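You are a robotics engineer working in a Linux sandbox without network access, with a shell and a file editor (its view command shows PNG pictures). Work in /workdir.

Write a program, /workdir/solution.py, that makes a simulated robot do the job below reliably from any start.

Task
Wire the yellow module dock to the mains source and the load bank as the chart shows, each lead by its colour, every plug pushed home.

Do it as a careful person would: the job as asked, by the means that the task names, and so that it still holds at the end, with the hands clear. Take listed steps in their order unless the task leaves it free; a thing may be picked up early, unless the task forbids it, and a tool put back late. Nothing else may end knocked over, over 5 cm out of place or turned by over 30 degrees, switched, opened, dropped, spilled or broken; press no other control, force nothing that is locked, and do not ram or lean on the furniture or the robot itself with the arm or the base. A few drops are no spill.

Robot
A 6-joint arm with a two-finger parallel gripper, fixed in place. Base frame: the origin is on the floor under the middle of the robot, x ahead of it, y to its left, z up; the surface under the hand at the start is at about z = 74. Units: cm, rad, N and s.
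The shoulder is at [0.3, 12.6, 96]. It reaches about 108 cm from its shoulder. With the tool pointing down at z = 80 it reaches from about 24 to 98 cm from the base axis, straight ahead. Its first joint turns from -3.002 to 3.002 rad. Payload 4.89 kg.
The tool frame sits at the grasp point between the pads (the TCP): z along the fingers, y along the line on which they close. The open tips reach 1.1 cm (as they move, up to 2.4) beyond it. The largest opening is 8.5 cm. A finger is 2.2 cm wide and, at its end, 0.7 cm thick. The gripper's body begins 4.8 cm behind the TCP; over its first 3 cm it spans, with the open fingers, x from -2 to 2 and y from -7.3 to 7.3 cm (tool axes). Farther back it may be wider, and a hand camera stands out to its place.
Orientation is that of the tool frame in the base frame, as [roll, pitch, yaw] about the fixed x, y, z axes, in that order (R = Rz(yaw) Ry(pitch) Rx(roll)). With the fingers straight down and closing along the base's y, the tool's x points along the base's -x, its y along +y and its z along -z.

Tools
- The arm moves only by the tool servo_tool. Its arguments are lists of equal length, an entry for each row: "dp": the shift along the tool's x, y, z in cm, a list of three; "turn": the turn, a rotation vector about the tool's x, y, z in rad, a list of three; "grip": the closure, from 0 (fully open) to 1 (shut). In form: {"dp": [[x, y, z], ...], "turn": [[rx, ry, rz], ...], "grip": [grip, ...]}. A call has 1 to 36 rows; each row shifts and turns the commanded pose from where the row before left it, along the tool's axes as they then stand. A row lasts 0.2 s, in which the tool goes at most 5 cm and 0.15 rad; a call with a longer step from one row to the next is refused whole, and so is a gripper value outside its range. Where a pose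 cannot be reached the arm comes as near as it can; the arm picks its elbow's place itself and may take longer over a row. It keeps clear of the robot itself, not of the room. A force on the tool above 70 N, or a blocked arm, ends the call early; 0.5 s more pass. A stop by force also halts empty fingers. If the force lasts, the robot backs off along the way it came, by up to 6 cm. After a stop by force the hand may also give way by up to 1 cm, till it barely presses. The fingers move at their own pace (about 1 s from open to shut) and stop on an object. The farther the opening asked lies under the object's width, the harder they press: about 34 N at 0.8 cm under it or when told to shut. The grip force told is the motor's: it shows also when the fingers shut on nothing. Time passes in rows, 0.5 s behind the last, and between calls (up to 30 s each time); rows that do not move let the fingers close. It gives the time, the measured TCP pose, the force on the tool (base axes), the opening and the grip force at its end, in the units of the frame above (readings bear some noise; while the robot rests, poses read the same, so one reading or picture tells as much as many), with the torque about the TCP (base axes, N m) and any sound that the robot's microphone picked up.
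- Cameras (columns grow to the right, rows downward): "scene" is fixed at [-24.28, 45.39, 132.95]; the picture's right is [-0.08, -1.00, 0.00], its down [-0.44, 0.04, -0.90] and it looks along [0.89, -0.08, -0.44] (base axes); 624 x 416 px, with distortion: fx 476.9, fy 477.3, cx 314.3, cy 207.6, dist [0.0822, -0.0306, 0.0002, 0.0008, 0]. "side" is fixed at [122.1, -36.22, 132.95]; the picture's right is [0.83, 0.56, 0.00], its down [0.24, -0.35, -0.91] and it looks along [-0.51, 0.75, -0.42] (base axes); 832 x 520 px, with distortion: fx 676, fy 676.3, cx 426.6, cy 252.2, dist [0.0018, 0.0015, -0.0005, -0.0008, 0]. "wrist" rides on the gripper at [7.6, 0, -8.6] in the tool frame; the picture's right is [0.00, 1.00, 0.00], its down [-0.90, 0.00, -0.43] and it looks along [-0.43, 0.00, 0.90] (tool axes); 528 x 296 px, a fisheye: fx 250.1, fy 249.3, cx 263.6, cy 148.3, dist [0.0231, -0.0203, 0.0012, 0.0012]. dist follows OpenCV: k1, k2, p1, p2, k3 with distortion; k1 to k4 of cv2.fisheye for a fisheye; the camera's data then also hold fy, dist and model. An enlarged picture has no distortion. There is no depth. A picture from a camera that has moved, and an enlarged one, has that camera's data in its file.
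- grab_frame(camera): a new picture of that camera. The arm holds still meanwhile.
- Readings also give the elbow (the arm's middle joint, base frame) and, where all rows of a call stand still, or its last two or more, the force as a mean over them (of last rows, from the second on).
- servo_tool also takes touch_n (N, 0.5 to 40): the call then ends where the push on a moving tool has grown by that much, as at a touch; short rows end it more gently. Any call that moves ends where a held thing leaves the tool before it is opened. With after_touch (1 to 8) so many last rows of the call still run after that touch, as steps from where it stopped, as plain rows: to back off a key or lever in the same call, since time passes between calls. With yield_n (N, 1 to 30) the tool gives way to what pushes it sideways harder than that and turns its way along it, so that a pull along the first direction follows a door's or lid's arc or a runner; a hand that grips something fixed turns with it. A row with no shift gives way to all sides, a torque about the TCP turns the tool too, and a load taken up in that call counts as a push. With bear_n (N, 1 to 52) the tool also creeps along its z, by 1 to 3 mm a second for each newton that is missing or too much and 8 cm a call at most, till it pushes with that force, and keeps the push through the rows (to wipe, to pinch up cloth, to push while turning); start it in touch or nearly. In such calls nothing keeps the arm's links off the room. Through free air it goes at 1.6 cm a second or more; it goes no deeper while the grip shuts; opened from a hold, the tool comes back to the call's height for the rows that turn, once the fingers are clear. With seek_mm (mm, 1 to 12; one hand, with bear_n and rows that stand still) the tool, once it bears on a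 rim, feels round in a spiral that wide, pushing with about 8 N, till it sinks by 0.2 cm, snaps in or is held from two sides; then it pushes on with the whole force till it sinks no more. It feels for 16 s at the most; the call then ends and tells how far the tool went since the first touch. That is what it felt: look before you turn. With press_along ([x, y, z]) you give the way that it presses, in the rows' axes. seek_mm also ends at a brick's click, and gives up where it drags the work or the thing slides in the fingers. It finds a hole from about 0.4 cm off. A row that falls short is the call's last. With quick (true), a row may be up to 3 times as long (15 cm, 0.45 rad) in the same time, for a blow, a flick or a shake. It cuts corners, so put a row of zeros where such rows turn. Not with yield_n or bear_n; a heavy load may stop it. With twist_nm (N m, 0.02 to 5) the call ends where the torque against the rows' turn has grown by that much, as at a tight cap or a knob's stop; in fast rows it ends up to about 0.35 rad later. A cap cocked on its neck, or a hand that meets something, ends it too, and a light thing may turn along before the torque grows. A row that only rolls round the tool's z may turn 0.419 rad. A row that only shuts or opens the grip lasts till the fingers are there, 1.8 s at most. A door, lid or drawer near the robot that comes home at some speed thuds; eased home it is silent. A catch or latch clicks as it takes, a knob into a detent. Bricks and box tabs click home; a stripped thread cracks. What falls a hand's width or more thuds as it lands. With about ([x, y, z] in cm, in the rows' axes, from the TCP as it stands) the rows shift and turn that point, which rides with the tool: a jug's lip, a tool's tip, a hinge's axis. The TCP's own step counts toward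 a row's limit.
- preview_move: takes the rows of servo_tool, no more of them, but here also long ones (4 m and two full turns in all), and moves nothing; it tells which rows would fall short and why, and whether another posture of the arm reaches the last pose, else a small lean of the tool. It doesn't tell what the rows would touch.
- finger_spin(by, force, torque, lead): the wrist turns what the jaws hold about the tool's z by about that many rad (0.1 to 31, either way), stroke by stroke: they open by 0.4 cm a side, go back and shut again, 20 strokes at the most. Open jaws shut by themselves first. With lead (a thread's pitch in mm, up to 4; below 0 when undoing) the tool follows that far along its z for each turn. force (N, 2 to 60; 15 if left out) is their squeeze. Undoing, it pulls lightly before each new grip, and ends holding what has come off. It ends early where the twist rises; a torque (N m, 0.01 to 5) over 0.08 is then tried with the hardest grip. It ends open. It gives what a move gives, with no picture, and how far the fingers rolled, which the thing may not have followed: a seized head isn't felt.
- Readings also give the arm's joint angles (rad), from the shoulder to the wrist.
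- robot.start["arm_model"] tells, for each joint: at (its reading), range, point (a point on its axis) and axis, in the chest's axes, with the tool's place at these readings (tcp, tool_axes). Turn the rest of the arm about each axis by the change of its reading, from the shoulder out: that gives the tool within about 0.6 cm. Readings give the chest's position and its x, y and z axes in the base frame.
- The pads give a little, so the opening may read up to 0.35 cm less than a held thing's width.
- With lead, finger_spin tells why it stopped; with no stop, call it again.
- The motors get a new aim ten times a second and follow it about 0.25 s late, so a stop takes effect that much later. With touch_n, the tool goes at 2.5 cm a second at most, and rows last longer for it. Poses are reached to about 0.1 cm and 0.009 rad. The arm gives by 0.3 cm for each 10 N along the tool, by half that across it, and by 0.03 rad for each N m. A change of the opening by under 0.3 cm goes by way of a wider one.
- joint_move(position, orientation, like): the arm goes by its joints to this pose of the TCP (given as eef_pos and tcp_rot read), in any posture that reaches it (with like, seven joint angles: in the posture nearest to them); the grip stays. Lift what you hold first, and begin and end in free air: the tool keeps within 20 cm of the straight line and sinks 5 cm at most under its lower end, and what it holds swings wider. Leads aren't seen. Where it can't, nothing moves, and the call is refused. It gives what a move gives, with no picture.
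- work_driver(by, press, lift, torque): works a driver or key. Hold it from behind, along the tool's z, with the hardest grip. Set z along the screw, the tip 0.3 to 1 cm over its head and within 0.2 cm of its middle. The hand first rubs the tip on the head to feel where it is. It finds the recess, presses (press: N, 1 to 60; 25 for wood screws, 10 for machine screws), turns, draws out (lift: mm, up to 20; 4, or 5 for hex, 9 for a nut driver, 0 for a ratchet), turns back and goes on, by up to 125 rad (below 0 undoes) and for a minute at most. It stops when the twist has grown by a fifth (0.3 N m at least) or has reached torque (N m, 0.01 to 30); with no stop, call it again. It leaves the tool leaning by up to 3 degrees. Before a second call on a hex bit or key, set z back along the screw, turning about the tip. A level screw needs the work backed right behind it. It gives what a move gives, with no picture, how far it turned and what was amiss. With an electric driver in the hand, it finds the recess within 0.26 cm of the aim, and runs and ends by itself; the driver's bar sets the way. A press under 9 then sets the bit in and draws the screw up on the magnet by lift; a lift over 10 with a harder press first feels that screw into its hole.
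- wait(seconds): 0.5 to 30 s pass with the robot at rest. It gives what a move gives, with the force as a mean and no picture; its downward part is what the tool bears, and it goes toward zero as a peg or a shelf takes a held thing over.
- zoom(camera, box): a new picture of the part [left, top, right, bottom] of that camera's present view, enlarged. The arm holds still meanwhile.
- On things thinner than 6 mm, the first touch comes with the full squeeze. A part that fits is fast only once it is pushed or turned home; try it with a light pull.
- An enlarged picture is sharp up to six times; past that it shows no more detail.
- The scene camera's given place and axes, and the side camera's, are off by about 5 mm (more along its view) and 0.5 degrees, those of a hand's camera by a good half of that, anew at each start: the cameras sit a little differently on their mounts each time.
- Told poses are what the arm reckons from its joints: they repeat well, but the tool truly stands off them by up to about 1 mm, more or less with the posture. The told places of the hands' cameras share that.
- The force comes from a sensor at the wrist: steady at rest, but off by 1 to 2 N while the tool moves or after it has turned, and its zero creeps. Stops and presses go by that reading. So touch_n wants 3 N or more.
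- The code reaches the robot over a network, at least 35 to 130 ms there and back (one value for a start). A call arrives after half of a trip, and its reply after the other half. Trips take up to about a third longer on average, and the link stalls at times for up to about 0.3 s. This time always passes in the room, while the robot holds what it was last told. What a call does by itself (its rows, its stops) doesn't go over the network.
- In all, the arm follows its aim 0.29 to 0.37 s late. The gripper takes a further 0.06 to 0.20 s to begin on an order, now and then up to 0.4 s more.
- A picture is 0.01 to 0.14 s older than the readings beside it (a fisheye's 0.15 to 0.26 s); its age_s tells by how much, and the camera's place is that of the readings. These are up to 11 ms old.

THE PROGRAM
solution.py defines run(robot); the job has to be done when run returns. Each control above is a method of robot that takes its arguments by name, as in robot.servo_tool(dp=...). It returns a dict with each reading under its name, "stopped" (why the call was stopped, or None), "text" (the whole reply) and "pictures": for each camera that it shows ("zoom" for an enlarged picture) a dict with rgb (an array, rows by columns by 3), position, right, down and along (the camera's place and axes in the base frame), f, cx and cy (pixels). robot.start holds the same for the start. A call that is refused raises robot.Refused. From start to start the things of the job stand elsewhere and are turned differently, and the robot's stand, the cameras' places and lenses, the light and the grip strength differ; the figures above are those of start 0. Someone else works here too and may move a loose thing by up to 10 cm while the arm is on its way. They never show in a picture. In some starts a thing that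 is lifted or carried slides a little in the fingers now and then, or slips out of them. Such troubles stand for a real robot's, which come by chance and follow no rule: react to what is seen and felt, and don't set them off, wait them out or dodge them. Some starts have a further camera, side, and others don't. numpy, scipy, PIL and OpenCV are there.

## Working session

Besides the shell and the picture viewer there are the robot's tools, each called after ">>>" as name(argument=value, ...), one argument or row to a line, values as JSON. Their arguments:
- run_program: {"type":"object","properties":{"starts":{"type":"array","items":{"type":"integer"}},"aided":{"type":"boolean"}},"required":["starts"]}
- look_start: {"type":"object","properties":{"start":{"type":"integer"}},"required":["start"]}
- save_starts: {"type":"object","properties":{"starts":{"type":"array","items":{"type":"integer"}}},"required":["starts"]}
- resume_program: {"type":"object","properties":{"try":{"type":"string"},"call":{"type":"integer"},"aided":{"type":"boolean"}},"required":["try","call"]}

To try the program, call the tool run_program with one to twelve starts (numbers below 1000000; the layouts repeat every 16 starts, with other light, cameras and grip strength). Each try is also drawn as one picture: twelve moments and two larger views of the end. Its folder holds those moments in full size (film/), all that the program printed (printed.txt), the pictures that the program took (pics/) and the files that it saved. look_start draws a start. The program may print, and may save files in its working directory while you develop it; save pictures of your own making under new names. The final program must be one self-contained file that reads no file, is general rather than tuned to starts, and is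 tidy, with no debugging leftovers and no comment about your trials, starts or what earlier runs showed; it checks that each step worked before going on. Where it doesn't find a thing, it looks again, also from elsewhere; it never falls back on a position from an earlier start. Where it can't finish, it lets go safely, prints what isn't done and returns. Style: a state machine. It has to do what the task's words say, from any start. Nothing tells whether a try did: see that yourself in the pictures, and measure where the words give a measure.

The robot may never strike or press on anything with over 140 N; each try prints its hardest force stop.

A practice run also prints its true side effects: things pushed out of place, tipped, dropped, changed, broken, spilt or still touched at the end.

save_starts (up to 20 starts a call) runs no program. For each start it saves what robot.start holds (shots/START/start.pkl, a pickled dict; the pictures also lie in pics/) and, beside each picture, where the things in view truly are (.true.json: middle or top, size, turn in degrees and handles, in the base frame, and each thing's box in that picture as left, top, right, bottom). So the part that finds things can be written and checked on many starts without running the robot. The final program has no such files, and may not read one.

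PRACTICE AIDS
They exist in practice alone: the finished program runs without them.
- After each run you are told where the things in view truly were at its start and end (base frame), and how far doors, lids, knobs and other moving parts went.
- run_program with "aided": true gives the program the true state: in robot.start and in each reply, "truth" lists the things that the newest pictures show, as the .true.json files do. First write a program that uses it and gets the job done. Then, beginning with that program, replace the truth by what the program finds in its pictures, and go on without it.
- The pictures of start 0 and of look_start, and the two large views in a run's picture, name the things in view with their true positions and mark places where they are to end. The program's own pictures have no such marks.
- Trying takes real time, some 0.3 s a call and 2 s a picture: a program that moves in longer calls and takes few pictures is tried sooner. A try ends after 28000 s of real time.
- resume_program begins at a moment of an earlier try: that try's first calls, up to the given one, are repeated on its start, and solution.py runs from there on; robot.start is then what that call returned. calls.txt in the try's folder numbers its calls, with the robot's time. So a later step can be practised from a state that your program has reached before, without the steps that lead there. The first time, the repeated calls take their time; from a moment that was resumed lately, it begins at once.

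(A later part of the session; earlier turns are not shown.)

```bash
cd /workdir && ls && wc -l src/*.py && cat src/f_job.py
```

```text
build.py
cyc.py
dev.py
lib0.py
lib1.py
mont.py
pics
runs
seg.py
shots
solution.py
src
src_012
start0
summ.py
t1.py
t10.py
t11.py
t12.py
t13.py
t14.py
t15.py
t16.py
t17.py
t2lib.py
t3.py
t4.py
t5.py
t6.py
t7.py
t8.py
t9.py
x1.py
x2.py
xlib.py
  118 src/a_geom.py
  141 src/b_arm.py
  166 src/c_station.py
  243 src/d_plugs.py
    4 src/dbg.py
  282 src/e_plan.py
  495 src/f_job.py
 1449 total


# ---------------------------------------------------------------- the job

# The chart: each lead's two sockets, the one away from the dock first.
WIRING = {"yellow": [("source", "U"), ("dock", "U")],
          "red": [("source", "W"), ("dock", "W")],
          "green": [("source", "V"), ("dock", "V")],
          "brown": [("load", "+"), ("dock", "+")],
          "blue": [("load", "-"), ("dock", "-")]}
# Views of the socket rows: row, turn from straight on, lean, distance.
SURVEY_VIEWS = [("dock", 0.0, 0.6, 27), ("dock", 0.6, 0.2, 29), ("source", 0.5, 0.2, 24), ("source", -0.4, 0.4, 24),
                ("dock", -0.6, 0.2, 29), ("load", -0.6, 0.25, 24), ("load", 0.3, 0.45, 24)]
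# Where to look for the plugs of the source's leads (mirrored for the load's), in station coordinates.
SEARCH_PLACES = [(-11, -13, 0), (-32, -13, 0), (11, -13, 0), (-18, -30, 0), (-11, -5, 0)]
# Offsets (to the right, up) at which the pin feels for the hole.
POKES = [(0, 0), (0, -0.4), (0, 0.4), (0, -0.8), (0, 0.8), (0.35, 0.2), (-0.35, 0.2), (0.35, -0.2), (-0.35, -0.2)]
SHUT, NOTHING, LOOSE = 0.0, 0.2, 3.0      # openings
TRAVEL_HEIGHT, CARRY_HEIGHT, FREE_HEIGHT = 23.0, 17.0, 36.0
HOME_WITHIN = 0.25
CLEARLY = 0.7               # a fit above this leaves no doubt
TRIES_PER_LEAD = 20

# A loose plug that could be taken next, and the leads whose cables would hang over it.
Option = namedtuple("Option", "cost colour plug under")


class State(Enum):
    SURVEY = auto()     # find the sockets
    CHOOSE = auto()     # find the loose plugs and pick the next one
    INSPECT = auto()    # look at it closely and plan the grasp
    GRASP = auto()
    SET_DOWN = auto()   # lay it where it can be taken better
    CARRY = auto()      # bring it before its socket and see how it lies in the fingers
    ENTER = auto()      # feel the pin into the hole
    PUSH = auto()       # push it home, let go and look
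    REGRIP = auto()     # take hold of a plug that is in its socket but not home
    CHECK = auto()      # look at all the sockets once more
    FINISH = auto()


class Job:
    def __init__(self, robot):
        self.robot, self.arm = robot, Arm(robot)
        self.station = None
        self.fitted = {}                # socket -> colour of the plug in it
        self.proud = {}                 # socket -> how far its plug stands out
        self.tries, self.misses, self.pushes, self.asides = Counter(), Counter(), Counter(), Counter()
        self.failed = []                # grasps not to be repeated
        self.make_room_for = None       # the socket out of whose way the chosen plug is to be laid
        self.checks, self.roll = 0, 0.0
        self.colour = self.socket = self.plug = self.grasp = self.held = None
        self.overview = []

    def run(self):
        state = State.SURVEY
        while state is not State.FINISH:
            log("=====" if state is State.CHOOSE else "--", state.name, self.colour, self.socket)  # dbg
            state = getattr(self, "on_" + state.name.lower())()
        self.on_finish()

    # ------------------------------------------------------------ moving and looking

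    def travel(self, position, angles, opening=None):
        """Go somewhere over the top of everything on the bench."""
        arm, height = self.arm, BENCH_ABOUT + TRAVEL_HEIGHT
        up, over = np.r_[arm.aim[:2], max(arm.aim[2], height)], np.r_[position[:2], max(position[2], height)]
        above = [(arm.kinematics.drawn_in(*pose), pose[1]) for pose in [(up, arm.angles), (over, angles)]]
        return arm.follow(above + [(position, angles)], opening=opening)

    def look(self, point, angles, distance, half, slope=0.25):
        """A picture of a point, from the nearest pose to the wanted one that is in reach."""
        for ease in (0.0, 0.25, 0.5, 0.75, 1.0):
            for lean in (0.0, 0.15):
                eased = np.array(angles) + ease * np.array([0, -0.15 - angles[1], 0]) + [0, 0, lean]
                position = self.arm.viewpoint(point, eased, distance - 3 * ease, slope)
                position[2] = max(position[2], BENCH_ABOUT + TRAVEL_HEIGHT - 1)
                if self.arm.kinematics.reaches(position, eased):
                    self.travel(position, eased)
                    return self.arm.picture(point, half)
        log("unreachable view", point, angles)  # dbg
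        return None

    def look_around(self, point, half, distance, variant=0):
        """Pictures of a point from three sides; each variant looks from other places."""
        sides = [[(0.35, -0.1), (0.0, 0.42), (-0.35, -0.1)], [(0.45, 0.3), (0.0, -0.1), (-0.45, 0.3)],
                 [(0.2, 0.0), (0.15, 0.6), (-0.3, 0.45)]][variant % 3]
        views = [self.look(point, [self.station.heading, roll, lean], distance, half)
                 for roll, lean in (sides if self.arm.angles[1] >= 0 else sides[::-1])]
        return [view for view in views if view]

    def back_out(self, opening, distance=16.0):
        """Let go and draw the hand back along the fingers."""
        self.arm.grip(opening)
        self.arm.move(self.arm.kinematics.drawn_in(self.arm.position - self.arm.axes[:, 2] * distance, self.arm.angles))

    def come_free(self):
        """Rise gently; if a cable has caught on the hand, tilt the hand till it slides off."""
        arm = self.arm
        for tilt in [arm.angles[1:], (0.9, 0), (-0.9, 0), (0, 0.9), (0, -0.7), (1.2, 0.3), (-1.2, 0.3)]:
            angles = [arm.angles[0], *tilt]
            arm.move(arm.position, angles)
            arm.move(arm.kinematics.drawn_in(np.r_[arm.position[:2], self.station.bench + FREE_HEIGHT], angles), angles)
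            if not arm.stopped:
                break
            slack = arm.position + unit(arm.force * [1, 1, 0] + 1e-6) * 2 - UP * 4
            arm.move(np.r_[slack[:2], max(slack[2], self.station.bench + CARRY_HEIGHT)])
        arm.wary = False

    def is_loose(self, points):
        """Whether a loose plug could have its middle at these points."""
        local = self.station.local(points)
        free = (local[..., 1] < 4) & (np.min([box_distance(local, box) for box in FURNITURE], 0) > 0.0)
        free &= box_distance(local, DOCK_BAR) > 2.0
        for socket in self.fitted:
            free &= np.linalg.norm(points - self.station.socket(socket) + self.station.inward(socket) * 3, axis=-1) > 3.0
        return free

    def open_sockets(self, colour):
        return [socket for socket in WIRING[colour] if socket not in self.fitted]

    def holding(self):
        return 2 * BODY_RADIUS - 0.3 < self.arm.width < 2 * BODY_RADIUS + 0.15

    # ------------------------------------------------------------ finding the sockets

    def sight_row(self, row, turn, lean, distance):
        """Look at a row of sockets and refit the station; tells how many sockets showed."""
        station = self.station
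        known = any(seen == row for _, seen, _ in station.sightings)
        if not known and row != "dock":
            station.expect(row)
        pose = station.rows[row]
        half = max(map(abs, ROWS[row].values())) + (4 if known else 8)
        view = self.look(pose[:3], [pose[3] + turn, 0, lean], distance, half, 0.05)
        found = find_row(view, pose, ROWS[row], 2 if known else 6) if view else {}
        if len(found) >= (1 if known else max(2, len(ROWS[row]) - 2)) or (found and row != "dock" and station.agrees(view, row, found)):
            station.sightings.append((view, row, found))
            self.arm.mount, misfit = station.adjust(self.arm.mount)
            log("row", row, list(found), station.rows[row], "misfit %.3f" % misfit)  # dbg
            return len(found)
        return 0

    def dock_guesses(self):
        """Rough poses of the dock: from the fixed cameras first, then from a sweep with the wrist camera."""
        for camera in ("scene", "side"):
            if camera in self.robot.start["pictures"]:
                yield find_dock(View(self.robot.start["pictures"][camera]))
        for heading in (0.6, 0.0, 1.2, -0.6, -1.2):
            self.travel(direction(heading) * 50 + UP * (BENCH_ABOUT + 42), [heading, 0, 0.1])
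            for camera in ("wrist", "scene"):
                yield find_dock(View(self.robot.grab_frame(camera=camera)["pictures"][camera]))

    def on_survey(self):
        for pose, fit in self.dock_guesses():
            if fit > 0.4:
                self.station, self.arm.mount = Station(pose), np.zeros(6)
                if self.sight_row("dock", 0.0, 0.1, 34) or self.sight_row("dock", 0.2, 0.35, 38):
                    break
        else:
            self.station = None
            return State.FINISH
        for view in SURVEY_VIEWS:
            self.sight_row(*view)
        for row in ROWS:
            for turn, lean in [(0.0, 0.55), (-0.3, 0.1), (0.4, 0.3), (-0.7, 0.5)]:
                if self.station.times_seen(row) < 2:
                    self.sight_row(row, turn, lean, 26)
        log("station", self.station.rows, self.arm.mount)  # dbg
        save("station", (self.station.rows, self.arm.mount))  # dbg
        return State.CHOOSE

    # ------------------------------------------------------------ choosing and taking a plug

    def pending(self):
        """The leads still to be worked on, on one side of the dock at a time."""
        leads = [colour for colour, sockets in WIRING.items() if self.open_sockets(colour)
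                 and self.tries[colour] < TRIES_PER_LEAD and self.station.times_seen(sockets[0][0])]
        leads.sort(key=lambda colour: self.misses[colour] // 3)
        return [colour for colour in leads if WIRING[colour][0][0] == WIRING[leads[0]][0][0]]

    def loose_plugs(self, views, leads):
        """The plugs of these leads in the pictures, without faint ghosts of the fitted ones."""
        station, found = self.station, []
        for colour in leads:
            fitted = [Plug(station.socket(socket) - station.inward(socket) * BODY / 2, station.inward(socket), 1.0)
                      for socket in WIRING[colour] if socket in self.fitted]
            plugs = [plug for plug in find_plugs(views, colour, station.bench, self.is_loose)
                     if plug.fit > CLEARLY or not any(covers(other, plug, views) for other in fitted)]
            found += [(colour, plug) for plug in plugs[:2 - len(fitted)]]
        return found

    def search(self, leads):
        """The loose plugs of these leads, from the first place at which any shows clearly."""
        mirror, best = [1 if WIRING[leads[0]][0][0] == "source" else -1, 1, 1], (0.0, [], [])
        for place in SEARCH_PLACES:
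            views = self.look_around(self.station.place(np.multiply(place, mirror)), 23, 40, self.misses[leads[0]] // 2)
            found = self.loose_plugs(views, leads)
            best = max(best, (max([plug.fit for _, plug in found], default=0.0), found, views), key=lambda result: result[0])
            if best[0] > CLEARLY:
                break
        _, found, self.overview = best
        return found

    def on_choose(self):
        """Take the plugs from the panels outward, and hang no cable from the dock over a loose plug."""
        if self.arm.wary:
            self.come_free()
        leads, station = self.pending(), self.station
        if not leads:
            return State.CHECK
        found = self.search(leads)
        if not found:
            self.tries.update(dict.fromkeys(leads, 5))
            self.misses.update(dict.fromkeys(leads, 3))
            return State.CHOOSE
        room = Room(station, self.fitted, plugs=[plug for _, plug in found], failed=self.failed)
        arcs = {lead: arc_balls(station, WIRING[lead][1]) for lead in leads if WIRING[lead][1] not in self.fitted}
        options = []
        for colour, plug in found:
            grasp = plan_grasp(plug, colour, room, self.arm.kinematics)
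            under = [lead for lead in arcs if lead != colour and self.asides[colour] < 2 and self.misses[colour] < 3
                     and (touches(grasp, arcs[lead]) if grasp else True)]
            cost = ((grasp.cost if grasp else 5.0) - 0.3 * station.local(plug.middle)[1] + 6 * (1 - plug.fit)
                    + self.misses[colour] + 3 * len(self.open_sockets(colour)) - 2 * bool(under))
            options.append(Option(cost, colour, plug, under))
            log("plug", colour, station.local(plug.middle), plug.axis @ station.axes, "fit %.2f" % plug.fit, grasp and (round(grasp.cost, 2), grasp.kind), under, "%.1f" % cost)  # dbg
        options.sort(key=lambda option: option.cost)
        blocked = {lead for option in options for lead in option.under if len(self.open_sockets(lead)) == 1}
        choice = next((option for option in options if option.colour not in blocked), options[0])
        self.colour, self.plug, self.make_room_for = choice.colour, choice.plug, None
        self.socket = self.open_sockets(self.colour)[0]
        if self.colour in blocked and choice.under:
            self.make_room_for = WIRING[choice.under[0]][1]
            self.asides[self.colour] += 1
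        self.tries[self.colour] += 1
        return State.INSPECT

    def missed(self):
        self.misses[self.colour] += 1
        return State.CHOOSE

    def on_inspect(self):
        station = self.station
        views = self.look_around(self.plug.middle, 11, 35, self.misses[self.colour] // 2)
        found = self.loose_plugs(views, [lead for lead in WIRING if self.open_sockets(lead)])
        options = []
        for colour, plug in found:
            if colour == self.colour and plug.fit > 0.6 - 0.03 * self.misses[colour]:
                cloud = cloud_round_plug(views, station, colour, plug)
                room = Room(station, self.fitted, cloud, [other for _, other in found], self.failed)
                grasp = plan_grasp(plug, colour, room, self.arm.kinematics)
                if grasp:
                    apart = min(np.linalg.norm(plug.middle - self.plug.middle), 4.0)
                    options.append((grasp.cost + 0.5 * apart - 6 * plug.fit, plug, grasp, room))
        if not options:
            return self.missed()
        _, self.plug, self.grasp, room = min(options, key=lambda option: option[0])
        self.arm.wary = bool(self.fitted) and touches(self.grasp, room.balls[room.balls[:, 2] > station.bench + 5], 1.5)
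        log("close", station.local(self.plug.middle), self.plug.axis @ station.axes, "fit %.2f" % self.plug.fit, self.grasp.kind, self.grasp.angles, "o%.1f t%.2f c%.2f" % (self.grasp.opening, self.grasp.turn, self.grasp.cost), "wary" * self.arm.wary, self.make_room_for or "")  # dbg
        return State.GRASP

    def give_up_grasp(self):
        self.failed.append(self.grasp)
        self.back_out(self.grasp.opening)
        return self.missed()

    def on_grasp(self):
        arm, grasp, plug = self.arm, self.grasp, self.plug
        way = tool_axes(grasp.angles)[:, 2]
        self.travel(grasp.position - way * 20, grasp.angles, grasp.opening)
        if not arm.move(grasp.position - way * 8) or not arm.move(grasp.position - way * 4, grasp.angles, touch_n=10):
            return self.give_up_grasp()
        if grasp.kind != "cable":
            plug = plug_nearby(arm.picture(plug.middle, 5.5, fingers_hide=False), self.colour, plug)
            log("hover", (plug.middle - self.plug.middle) @ plug_frame(plug.axis), "%.2f fit %.2f" % (wrap(bearing(plug.axis) - bearing(self.plug.axis)), plug.fit))  # dbg
            if plug.fit < 0.55 * self.plug.fit:
                return self.give_up_grasp()
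        position = grasp.position + plug.middle - self.plug.middle
        arm.move(position - way * 1.8, grasp.angles, touch_n=6, rest=1)
        if not arm.stopped:
            arm.move(position, grasp.angles, touch_n=5, step=0.4)
        if (position - arm.position) @ way > (0.5 if grasp.kind == "plug" else 0.3):
            return self.give_up_grasp()
        arm.grip(SHUT)
        if arm.width < NOTHING:
            return self.give_up_grasp()
        middle, axis = plug.middle, plug.axis
        if grasp.kind != "cable":
            pivot, turn = position + way * (TIPS - 0.5), rotvec(UP * grasp.turn)
            middle, axis = pivot + turn @ (middle - pivot), turn @ axis
        self.plug, between = Plug(middle, axis, plug.fit), [1, grasp.kind == "cable", 1]
        self.held = Plug(arm.axes.T @ (middle - arm.position) * between, unit(arm.axes.T @ axis * between), 1.0)
        if grasp.kind == "firm" and self.holding() and not self.make_room_for:
            return State.CARRY
        self.failed.append(grasp)
        return State.SET_DOWN

    def on_set_down(self):
        """Lay the held plug in a free place near where it was taken from."""
        arm, station, grasp = self.arm, self.station, self.grasp
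        carried = arm.position[2] > station.bench + 7 and np.linalg.norm(arm.position - grasp.position) > 3
        around = station.place([station.local(self.plug.middle)[0], -16, 0])
        cloud = cable_cloud(self.overview, station, around, 14.0, 13.0, {lead: None for lead in HUES if lead != self.colour})
        if self.make_room_for:
            cloud["arc"] = np.repeat(arc_balls(station, self.make_room_for) + [0, 0, 0, 1.0], 20, 0)
        level = grasp.angles * [1, not carried, 1]
        if grasp.kind != "cable":
            level[2] = np.clip(np.arctan(-self.held.axis[2] / self.held.axis[0]), min(level[2], 0), 0.6)

        def pose(middle, turn):
            angles = level + [turn, 0, 0]
            position = middle - tool_axes(angles) @ self.held.middle
            position[2] += max(0, station.bench + 0.2 - lowest(position[None], tool_axes(angles)[None], 2.6)[0])
            return position, angles

        position, angles = plan_place(self.plug, Room(station, self.fitted, cloud), pose, arm.kinematics, 0.0 if carried else 4.0)
        log("place", station.local(position), angles, carried)  # dbg
        clear = arm.position + UP * 1.0 - station.axes[:, 1] * np.clip(station.local(arm.position)[1] + 9, 0, 5)
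        if carried:
            height = station.bench + CARRY_HEIGHT
            arm.follow([(np.r_[clear[:2], height], arm.angles), (np.r_[position[:2], height], angles)], step=2.0, turn=0.1)
        arm.wary = bool(self.fitted)
        if arm.width > NOTHING and arm.follow([(clear, arm.angles)] * (not carried) + [(position + UP * 2.0, angles)],
                                              step=1.0, turn=0.06, touch_n=8):
            arm.move(position, angles, touch_n=4, step=0.5)
        self.back_out(max(arm.width + 1.0, 2.4))
        return State.CHOOSE

    # ------------------------------------------------------------ plugging in

    def socket_pose(self, depth, offset=(0, 0)):
        """The tool's pose with the held plug on the socket's axis and its pin that far in."""
        inward = self.station.inward(self.socket)
        tip = self.station.socket(self.socket) + inward * depth + self.station.axes @ [offset[0], 0, offset[1]]
        angles = np.array([bearing(inward) - np.arcsin(self.held.axis[1]), self.roll, np.arcsin(self.held.axis[2])])
        return self.tip_pose(tip, angles)

    def tip_pose(self, tip, angles):
        return tip - tool_axes(angles) @ (self.held.middle + self.held.axis * (BODY / 2 + PIN)), angles

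    def depth(self):
        """How far the pin is in the socket, going by the hand's position."""
        tip = self.arm.position + self.arm.axes @ (self.held.middle + self.held.axis * (BODY / 2 + PIN))
        return (tip - self.station.socket(self.socket)) @ self.station.inward(self.socket)

    def choose_roll(self):
        """Roll the hand about the plug as little as the arm's reach allows."""
        for self.roll in (0.0, -0.12, 0.12, -0.24, 0.24):
            if self.arm.kinematics.reaches(*self.socket_pose(PIN + 1.0)):
                return True
        self.roll = 0.0
        return False

    def on_carry(self):
        arm, station = self.arm, self.station
        self.choose_roll()
        lifted = arm.position - arm.axes[:, 2] * 5
        right, inward, _ = station.local(lifted)
        tip = station.socket(self.socket) - station.inward(self.socket) * 12 + UP * 3
        position, angles = self.tip_pose(tip, self.socket_pose(0)[1] - [0, 0, 0.45])
        arm.follow([(lifted, arm.angles), (station.place([right, min(inward, -10), CARRY_HEIGHT]), arm.angles),
                    (np.r_[position[:2], max(position[2], station.bench + CARRY_HEIGHT)], angles), (position, angles)],
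                   step=2.0, turn=0.1)
        if arm.width < NOTHING:
            arm.grip(LOOSE)
            return State.CHOOSE
        if arm.stopped or not self.holding():
            return State.SET_DOWN
        sightings = []
        for step in (np.zeros(3), UP * 3, station.axes @ [3, -2, 0]):
            if step.any():
                arm.move(arm.position + step, step=1.5)
            view = arm.picture(arm.position + arm.axes @ [-1.0, 0, 1.6], 4.2, fingers_hide=False)
            sightings.append(plug_in_hand(view, self.colour, arm, self.held))
            if sightings[-1].fit > 0.8:
                break
        self.held = max(sightings, key=lambda plug: plug.fit)
        lean, reach = np.arcsin(self.held.axis[2]), BODY / 2 - self.held.middle[0]
        if self.held.fit < 0.5 or not -0.08 < lean < 0.58 or reach < 1.45 or abs(self.held.axis[1]) > 0.1 or not self.choose_roll():
            return State.SET_DOWN
        return State.ENTER

    def on_enter(self):
        arm, inward = self.arm, self.station.inward(self.socket)
        position, angles = self.socket_pose(-3.0, (0, 1.0))
        arm.move(position, angles, step=2.0, rest=0)
        for number, offset in enumerate([(0, 0)] + POKES):
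            arm.move(*self.socket_pose(-0.7, offset), touch_n=10, step=1.0)
            if not arm.stopped:
                arm.move(*self.socket_pose(-0.5, offset))
                arm.move(*self.socket_pose(1.2, offset), touch_n=10, step=0.2, rest=1)
            depth = self.depth()
            log("poke", offset, "depth %.2f" % depth)  # dbg
            if not self.holding():
                break
            if not arm.stopped or (depth > 0.45 and number):
                return State.PUSH
            if number == 0:
                # The pin's tip is on the panel, which tells how far along the line of sight it is.
                sight = unit(self.held.middle + self.held.axis * (BODY / 2 + PIN) - CAMERA_AT)
                slide = np.clip(-depth / (inward @ arm.axes @ sight), -1.0, 1.0)
                self.held = self.held._replace(middle=self.held.middle + sight * slide)
            arm.move(arm.position - inward * (1.0 + max(depth, 0)), rest=1)
        arm.move(arm.position - inward * 4)
        self.misses[self.colour] += 1
        return State.SET_DOWN

    def on_push(self):
        arm, inward = self.arm, self.station.inward(self.socket)
        arm.heard = ""
        arm.move(arm.position + inward * (PIN + 0.7 - self.depth()), touch_n=20, step=0.2)
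        if not arm.stopped and "snap" not in arm.heard:
            arm.move(arm.position + inward * 0.6, touch_n=12, step=0.15)
        depth, snapped = self.depth(), "snap" in arm.heard
        arm.move(arm.position - inward * 0.4, opening=LOOSE, rest=4)
        arm.move(arm.position + UP * 6 - inward * 0.5)
        socket = self.station.socket(self.socket)
        proud, fit = plug_in_socket([arm.picture(socket - inward * 3, 5.5, fingers_hide=False)], self.colour, socket, inward)
        log("pushed", self.colour, self.socket, "depth %.2f proud %.2f fit %.2f" % (depth, proud, fit), arm.heard)  # dbg
        self.pushes[self.socket] += 1
        self.proud.pop(self.socket, None)
        if fit < 0.45 and not snapped:
            self.fitted.pop(self.socket, None)
            return self.missed()
        self.fitted[self.socket] = self.colour
        if not snapped and proud > HOME_WITHIN:
            self.proud[self.socket] = proud
            if self.pushes[self.socket] < 6:
                return State.REGRIP
        self.misses[self.colour] = 0
        return State.CHOOSE

    def on_regrip(self):
        arm = self.arm
        self.held = Plug(np.array([-0.5, 0.0, TIPS - 0.5]), direction(np.pi, 0.2), 1.0)
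        self.choose_roll()
        position, angles = self.socket_pose(PIN - self.proud[self.socket])
        self.travel(position + UP * 4, angles, LOOSE)
        arm.move(position, angles, touch_n=6, step=0.8)
        arm.grip(SHUT)
        if not self.holding():
            self.pushes[self.socket] += 1
            self.back_out(LOOSE, 8.0)
            return State.CHOOSE
        if self.pushes[self.socket] % 3:
            return State.PUSH
        # Pushing has not helped, so something is in the way: draw the plug out and begin anew.
        inward = self.station.inward(self.socket)
        arm.move(arm.position - inward * 5, touch_n=25, step=0.5)
        del self.fitted[self.socket], self.proud[self.socket]
        self.plug = Plug(self.station.socket(self.socket) * [1, 1, 0] - inward * 20 + UP * (self.station.bench + BODY_RADIUS), inward, 1.0)
        self.grasp, self.make_room_for = Grasp(self.plug.middle, angles, LOOSE, 0.0, "firm", 0.0), None
        return State.CARRY

    # ------------------------------------------------------------ ending

    def on_check(self):
        station = self.station
        self.checks += 1
        for row, labels in [("load", "-+"), ("dock", "+-"), ("dock", "UVW"), ("source", "UVW")]:
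            sockets = [(row, label) for label in labels if (row, label) in self.fitted]
            if not sockets:
                continue
            middle = np.mean([station.socket(socket) - station.inward(socket) * 3 for socket in sockets], 0)
            views = self.look_around(middle, 9.5, 27)
            for socket in sockets if views else ():
                proud, fit = plug_in_socket(views, self.fitted[socket], station.socket(socket), station.inward(socket))
                log("check", socket, "proud %.2f fit %.2f" % (proud, fit))  # dbg
                self.proud.pop(socket, None)
                if fit < 0.4:
                    del self.fitted[socket]
                elif proud > HOME_WITHIN:
                    self.proud[socket] = proud
        if self.checks > 5:
            return State.FINISH
        for socket in self.proud:
            if self.pushes[socket] < 8:
                self.socket, self.colour = socket, self.fitted[socket]
                return State.REGRIP
        return State.CHOOSE if self.pending() else State.FINISH

    def on_finish(self):
        if self.station is None:
            print("Not done: the yellow dock was not found, so no lead is wired.")
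            return
        self.travel(self.station.place([0, -20, 36]), [self.station.heading, 0, 0], WIDEST)
        faults = [f"the {colour} plug is not {'home ' if socket in self.fitted else ''}in {' '.join(socket)}"
                  for colour, sockets in WIRING.items() for socket in sockets
                  if socket not in self.fitted or socket in self.proud]
        print("Not done: " + "; ".join(faults) + "." if faults else "All ten plugs are home.")


def run(robot):
    Job(robot).run()
```

```bash
cd /workdir && cat src/b_arm.py src/a_geom.py
```

```text
# ---------------------------------------------------------------- arm

CAMERA_AT = np.array([7.6, 0.0, -8.6])
CAMERA_AXES = np.array([[0.0, -0.902, -0.431], [1.0, 0.0, 0.0], [0.0, -0.431, 0.902]])
FINGERS_FROM = 0.16     # open fingers hide the wrist picture below this slope
WIDEST = 8.6
ELBOW, WRIST_ROLL = 3, 6


class Kinematics:
    """The joint chain of robot.start, to tell which poses are comfortably in reach."""

    def __init__(self, start):
        model = start["arm_model"]
        self.at, self.range = np.array(model["at"]), np.array(model["range"])
        self.axes = np.array(model["axis"])
        self.points = np.array(model["point"]) + start["chest position"]
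        self.tcp = np.array(model["tcp"]) + start["chest position"]
        self.tool = Rotation.from_matrix(np.array(model["tool_axes"]).T).as_matrix()
        self.bearing = self.at[0] - bearing(self.tcp)

    def forward(self, q):
        turn, shift, axes, points = np.eye(3), np.zeros(3), [], []
        for step, axis, point in zip(rotvec(self.axes * (q - self.at)[:, None]), self.axes, self.points):
            axes.append(turn @ axis)
            points.append(turn @ point + shift)
            turn, shift = turn @ step, shift + turn @ (point - step @ point)
        return turn @ self.tcp + shift, turn @ self.tool, np.array(axes), np.array(points)

    def unwrap(self, position, heading):
        """The same heading, counted so that the last joint stays inside its range."""
        middle = bearing(position) + self.bearing
        return middle + wrap(heading - middle)

    def reaches(self, position, angles):
        q, axes = self.at.copy(), tool_axes(angles)
        q[0] = bearing(position) + self.bearing
        q[WRIST_ROLL] = q[0] - self.unwrap(position, angles[0])
        for _ in range(30):
            p, r, joint_axes, joint_points = self.forward(q)
            error = np.r_[(position - p) / 30, Rotation.from_matrix(axes @ r.T).as_rotvec()]
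            if np.linalg.norm(error) < 1e-3:
                inside = (q >= self.range[:, 0] + 0.08) & (q <= self.range[:, 1] - 0.08)
                return bool(np.all(inside | (self.range[:, 0] == self.range[:, 1])) and 0.4 < q[ELBOW] < 2.6)
            jacobian = np.vstack([np.cross(joint_axes, p - joint_points).T / 30, joint_axes.T])
            step = np.linalg.solve(jacobian.T @ jacobian + 1e-3 * np.eye(len(q)), jacobian.T @ error)
            q += step / max(1.0, np.abs(step).max() / 0.4)
        return False

    def drawn_in(self, position, angles):
        """The position, drawn towards the robot as far as it takes to be in reach."""
        for step in range(0, 22, 3):
            nearer = position - direction(bearing(position)) * step
            if self.reaches(nearer, angles):
                return nearer
        return position


class Arm:
    """Moves the tool through poses in the base frame and takes pictures with the wrist camera."""

    def __init__(self, robot):
        self.robot = robot
        self.kinematics = Kinematics(robot.start)
        self.lens = View(robot.start["pictures"]["wrist"])
        self.mount = np.zeros(6)
        self.heard = ""
        self.wary = False       # a cable may have caught on the hand, so all moves end at a light pull
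        self.read(robot.start)
        self.opening = min(self.width + 0.1, WIDEST)
        self.aim_here()

    def read(self, reply):
        self.position = np.array(reply["eef_pos"], float)
        self.axes = Rotation.from_euler("xyz", reply["tcp_rot"]).as_matrix()
        self.force = np.array(reply.get("mean force", reply["force"]), float)
        self.width = reply["grip_width"]
        self.stopped = reply["stopped"]
        self.heard += str(reply.get("heard", ""))
        self.time = reply["time_s"]  # dbg

    def aim_here(self):
        self.aim, self.angles = self.position.copy(), tool_angles(self.axes)
        self.angles[0] = self.kinematics.unwrap(self.aim, self.angles[0])

    def follow(self, poses, opening=None, step=4.0, turn=0.12, rest=2, **options):
        """Go through poses (position, angles); tells whether nothing stopped the move."""
        if opening is not None:
            self.opening = opening
        if self.wary and poses:
            options.setdefault("touch_n", 10)
        self.aim_here()
        path = [np.r_[self.aim, self.angles]]
        for position, angles in poses:
            goal = np.r_[position, self.kinematics.unwrap(position, angles[0]), angles[1:]]
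            change = goal - path[-1]
            rows = max(np.linalg.norm(change[:3]) / step, np.linalg.norm(change[3:]) / turn, 1e-6)
            path += list(np.linspace(path[-1], goal, int(np.ceil(rows)) + 1)[1:])
        path += [path[-1]] * rest
        axes = [tool_axes(pose[3:]) for pose in path]
        shifts = [(r.T @ (b[:3] - a[:3])).tolist() for a, b, r in zip(path, path[1:], axes)]
        turns = [Rotation.from_matrix(a.T @ b).as_rotvec().round(7).tolist() for a, b in zip(axes, axes[1:])]
        grip = float(np.clip(1 - self.opening / WIDEST, 0, 1))
        for first in range(0, len(shifts), 36):
            rows = slice(first, first + 36)
            self.read(self.robot.servo_tool(dp=shifts[rows], turn=turns[rows],
                                            grip=[grip] * len(shifts[rows]), **options))
            if self.stopped:
                break
        self.aim, self.angles = path[-1][:3].copy(), path[-1][3:].copy()
        log("move", self.time, self.aim, self.angles, "err", self.position - self.aim, "F", self.force, "w", self.width, self.heard, (self.stopped or "")[:50])  # dbg
        if self.stopped or np.linalg.norm(self.position - self.aim) > 1.5:
            self.aim_here()
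            return False
        return True

    def move(self, position, angles=None, **options):
        return self.follow([(position, self.angles if angles is None else angles)], **options)

    def grip(self, opening):
        self.follow([], opening=opening, rest=3)

    def picture(self, point, half, fingers_hide=True):
        """An enlarged wrist picture that shows half cm to each side of a point."""
        q = CAMERA_AXES.T @ (self.axes.T @ (point - self.position) - CAMERA_AT)
        middle, reach = np.clip(q[:2] / max(q[2], 1.0), -0.5, 0.5), min(half / max(q[2], 1.0), 0.8)
        corners = self.lens.pixels(middle + np.array([[-reach, -0.03], [reach, 0.03]]))
        left, top, right, bottom = np.clip(corners, 0, self.lens.size).ravel().tolist()
        reply = self.robot.zoom(camera="wrist", box=[left, top, right, bottom])
        view = View(reply["pictures"]["zoom"]).correct(self.mount)
        self.shot = getattr(self, "shot", -1) + 1; log("picture", self.shot)  # dbg
        if fingers_hide:
            view.free_rows = int(np.clip(view.centre[1] + FINGERS_FROM * view.f[1], 1, view.size[1]))
        return view

    def viewpoint(self, point, angles, distance, slope):
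        """The tool's position from which the point shows at that distance, slope above the middle."""
        sight = CAMERA_AXES @ unit(np.array([0.0, -slope, 1.0]))
        return point - tool_axes(angles) @ (CAMERA_AT + sight * distance)
from collections import Counter, namedtuple
from enum import Enum, auto

import cv2
import numpy as np
from scipy.optimize import least_squares
from scipy.spatial import cKDTree
from scipy.spatial.transform import Rotation

UP = np.array([0.0, 0.0, 1.0])


# ---------------------------------------------------------------- geometry

def unit(v):
    return v / np.linalg.norm(v, axis=-1, keepdims=True)


def wrap(angle):
    return (angle + np.pi) % (2 * np.pi) - np.pi


def direction(heading, pitch=0.0):
    heading, pitch = np.broadcast_arrays(heading, pitch)
    return np.stack([np.cos(heading) * np.cos(pitch), np.sin(heading) * np.cos(pitch), np.sin(pitch)], -1)


def bearing(v):
    return np.arctan2(v[1], v[0])


def rotvec(v):
    return Rotation.from_rotvec(v).as_matrix()


def combinations(*values):
    return np.stack(np.meshgrid(*values, indexing="ij"), -1).reshape(-1, len(values))


def plane_grid(origin, across, down, half_across, half_down, step):
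    a, b = np.meshgrid(np.arange(-half_across, half_across + 1e-6, step),
                       np.arange(-half_down, half_down + 1e-6, step))
    return origin + a[..., None] * across + b[..., None] * down


FINGERS_DOWN = np.diag([-1.0, 1.0, -1.0])


def tool_axes(angles):
    """Angles are heading (away from the camera), roll about it and lean of the tips towards it."""
    heading, roll, lean = angles
    return Rotation.from_euler("ZXY", [heading, roll, -lean]).as_matrix() @ FINGERS_DOWN


def tool_angles(axes):
    return Rotation.from_matrix(axes @ FINGERS_DOWN).as_euler("ZXY") * [1, 1, -1]


class View:
    """A picture with its camera; axes holds right, down and along as columns."""

    def __init__(self, picture):
        self.rgb = picture["rgb"]
        axes = np.column_stack([picture[k] for k in ("right", "down", "along")])
        self.told = np.array(picture["position"], float), Rotation.from_matrix(axes).as_matrix()
        self.position, self.axes = self.told
        self.f = np.array([picture["f"], picture.get("fy", picture["f"])])
        self.centre = np.array([picture["cx"], picture["cy"]])
        self.dist = picture.get("dist")
        self.fisheye = picture.get("model") == "fisheye"
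        self.size = np.array(self.rgb.shape[1::-1])
        self.free_rows = self.size[1]
        self.close_up = False   # whether glare and deep shade count as a lead's colour
        self.maps = {}

    def correct(self, mount):
        """Apply the error of the mount: a shift and a turn in the camera's own axes."""
        position, axes = self.told
        self.position, self.axes = position + axes @ mount[:3], axes @ rotvec(mount[3:])
        return self

    def pixels(self, xy):
        if self.dist is not None:
            k, r2 = self.dist, np.sum(xy * xy, -1, keepdims=True) + 1e-12
            if self.fisheye:
                t = np.arctan(np.sqrt(r2))
                xy = xy * t * (1 + k[0] * t**2 + k[1] * t**4 + k[2] * t**6 + k[3] * t**8) / np.sqrt(r2)
            else:
                r2 = np.minimum(r2, 1.0)
                xy = xy * (1 + k[0] * r2 + k[1] * r2**2)
        return xy * self.f + self.centre

    def project(self, points):
        q = (np.asarray(points) - self.position) @ self.axes
        return self.pixels(q[..., :2] / np.maximum(q[..., 2:], 1e-3))

    def rays(self, uv):
        xy = (np.asarray(uv) - self.centre) / self.f
        return unit(np.concatenate([xy, np.ones_like(xy[..., :1])], -1) @ self.axes.T)

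    def meet(self, uv, point, normal):
        """Where the rays of these pixels meet a plane."""
        rays = self.rays(uv)
        return self.position + rays * (((point - self.position) @ normal) / (rays @ normal))[..., None]

    def shows(self, points, margin=0):
        uv = self.project(points)
        return np.all((uv >= margin) & (uv <= np.array([self.size[0], self.free_rows]) - 1 - margin), -1)

    def sample(self, image, points):
        return sample_pixels(image, self.project(points))


def sample_pixels(image, uv):
    flat = np.clip(uv, -9, 9999).astype(np.float32).reshape(-1, 2)
    padded = np.concatenate([flat, np.zeros((-len(flat) % 1024, 2), np.float32)]).reshape(-1, 1024, 2)
    values = cv2.remap(image, padded, None, cv2.INTER_LINEAR).reshape((-1,) + image.shape[2:])
    return values[:len(flat)].reshape(uv.shape[:-1] + image.shape[2:])
```

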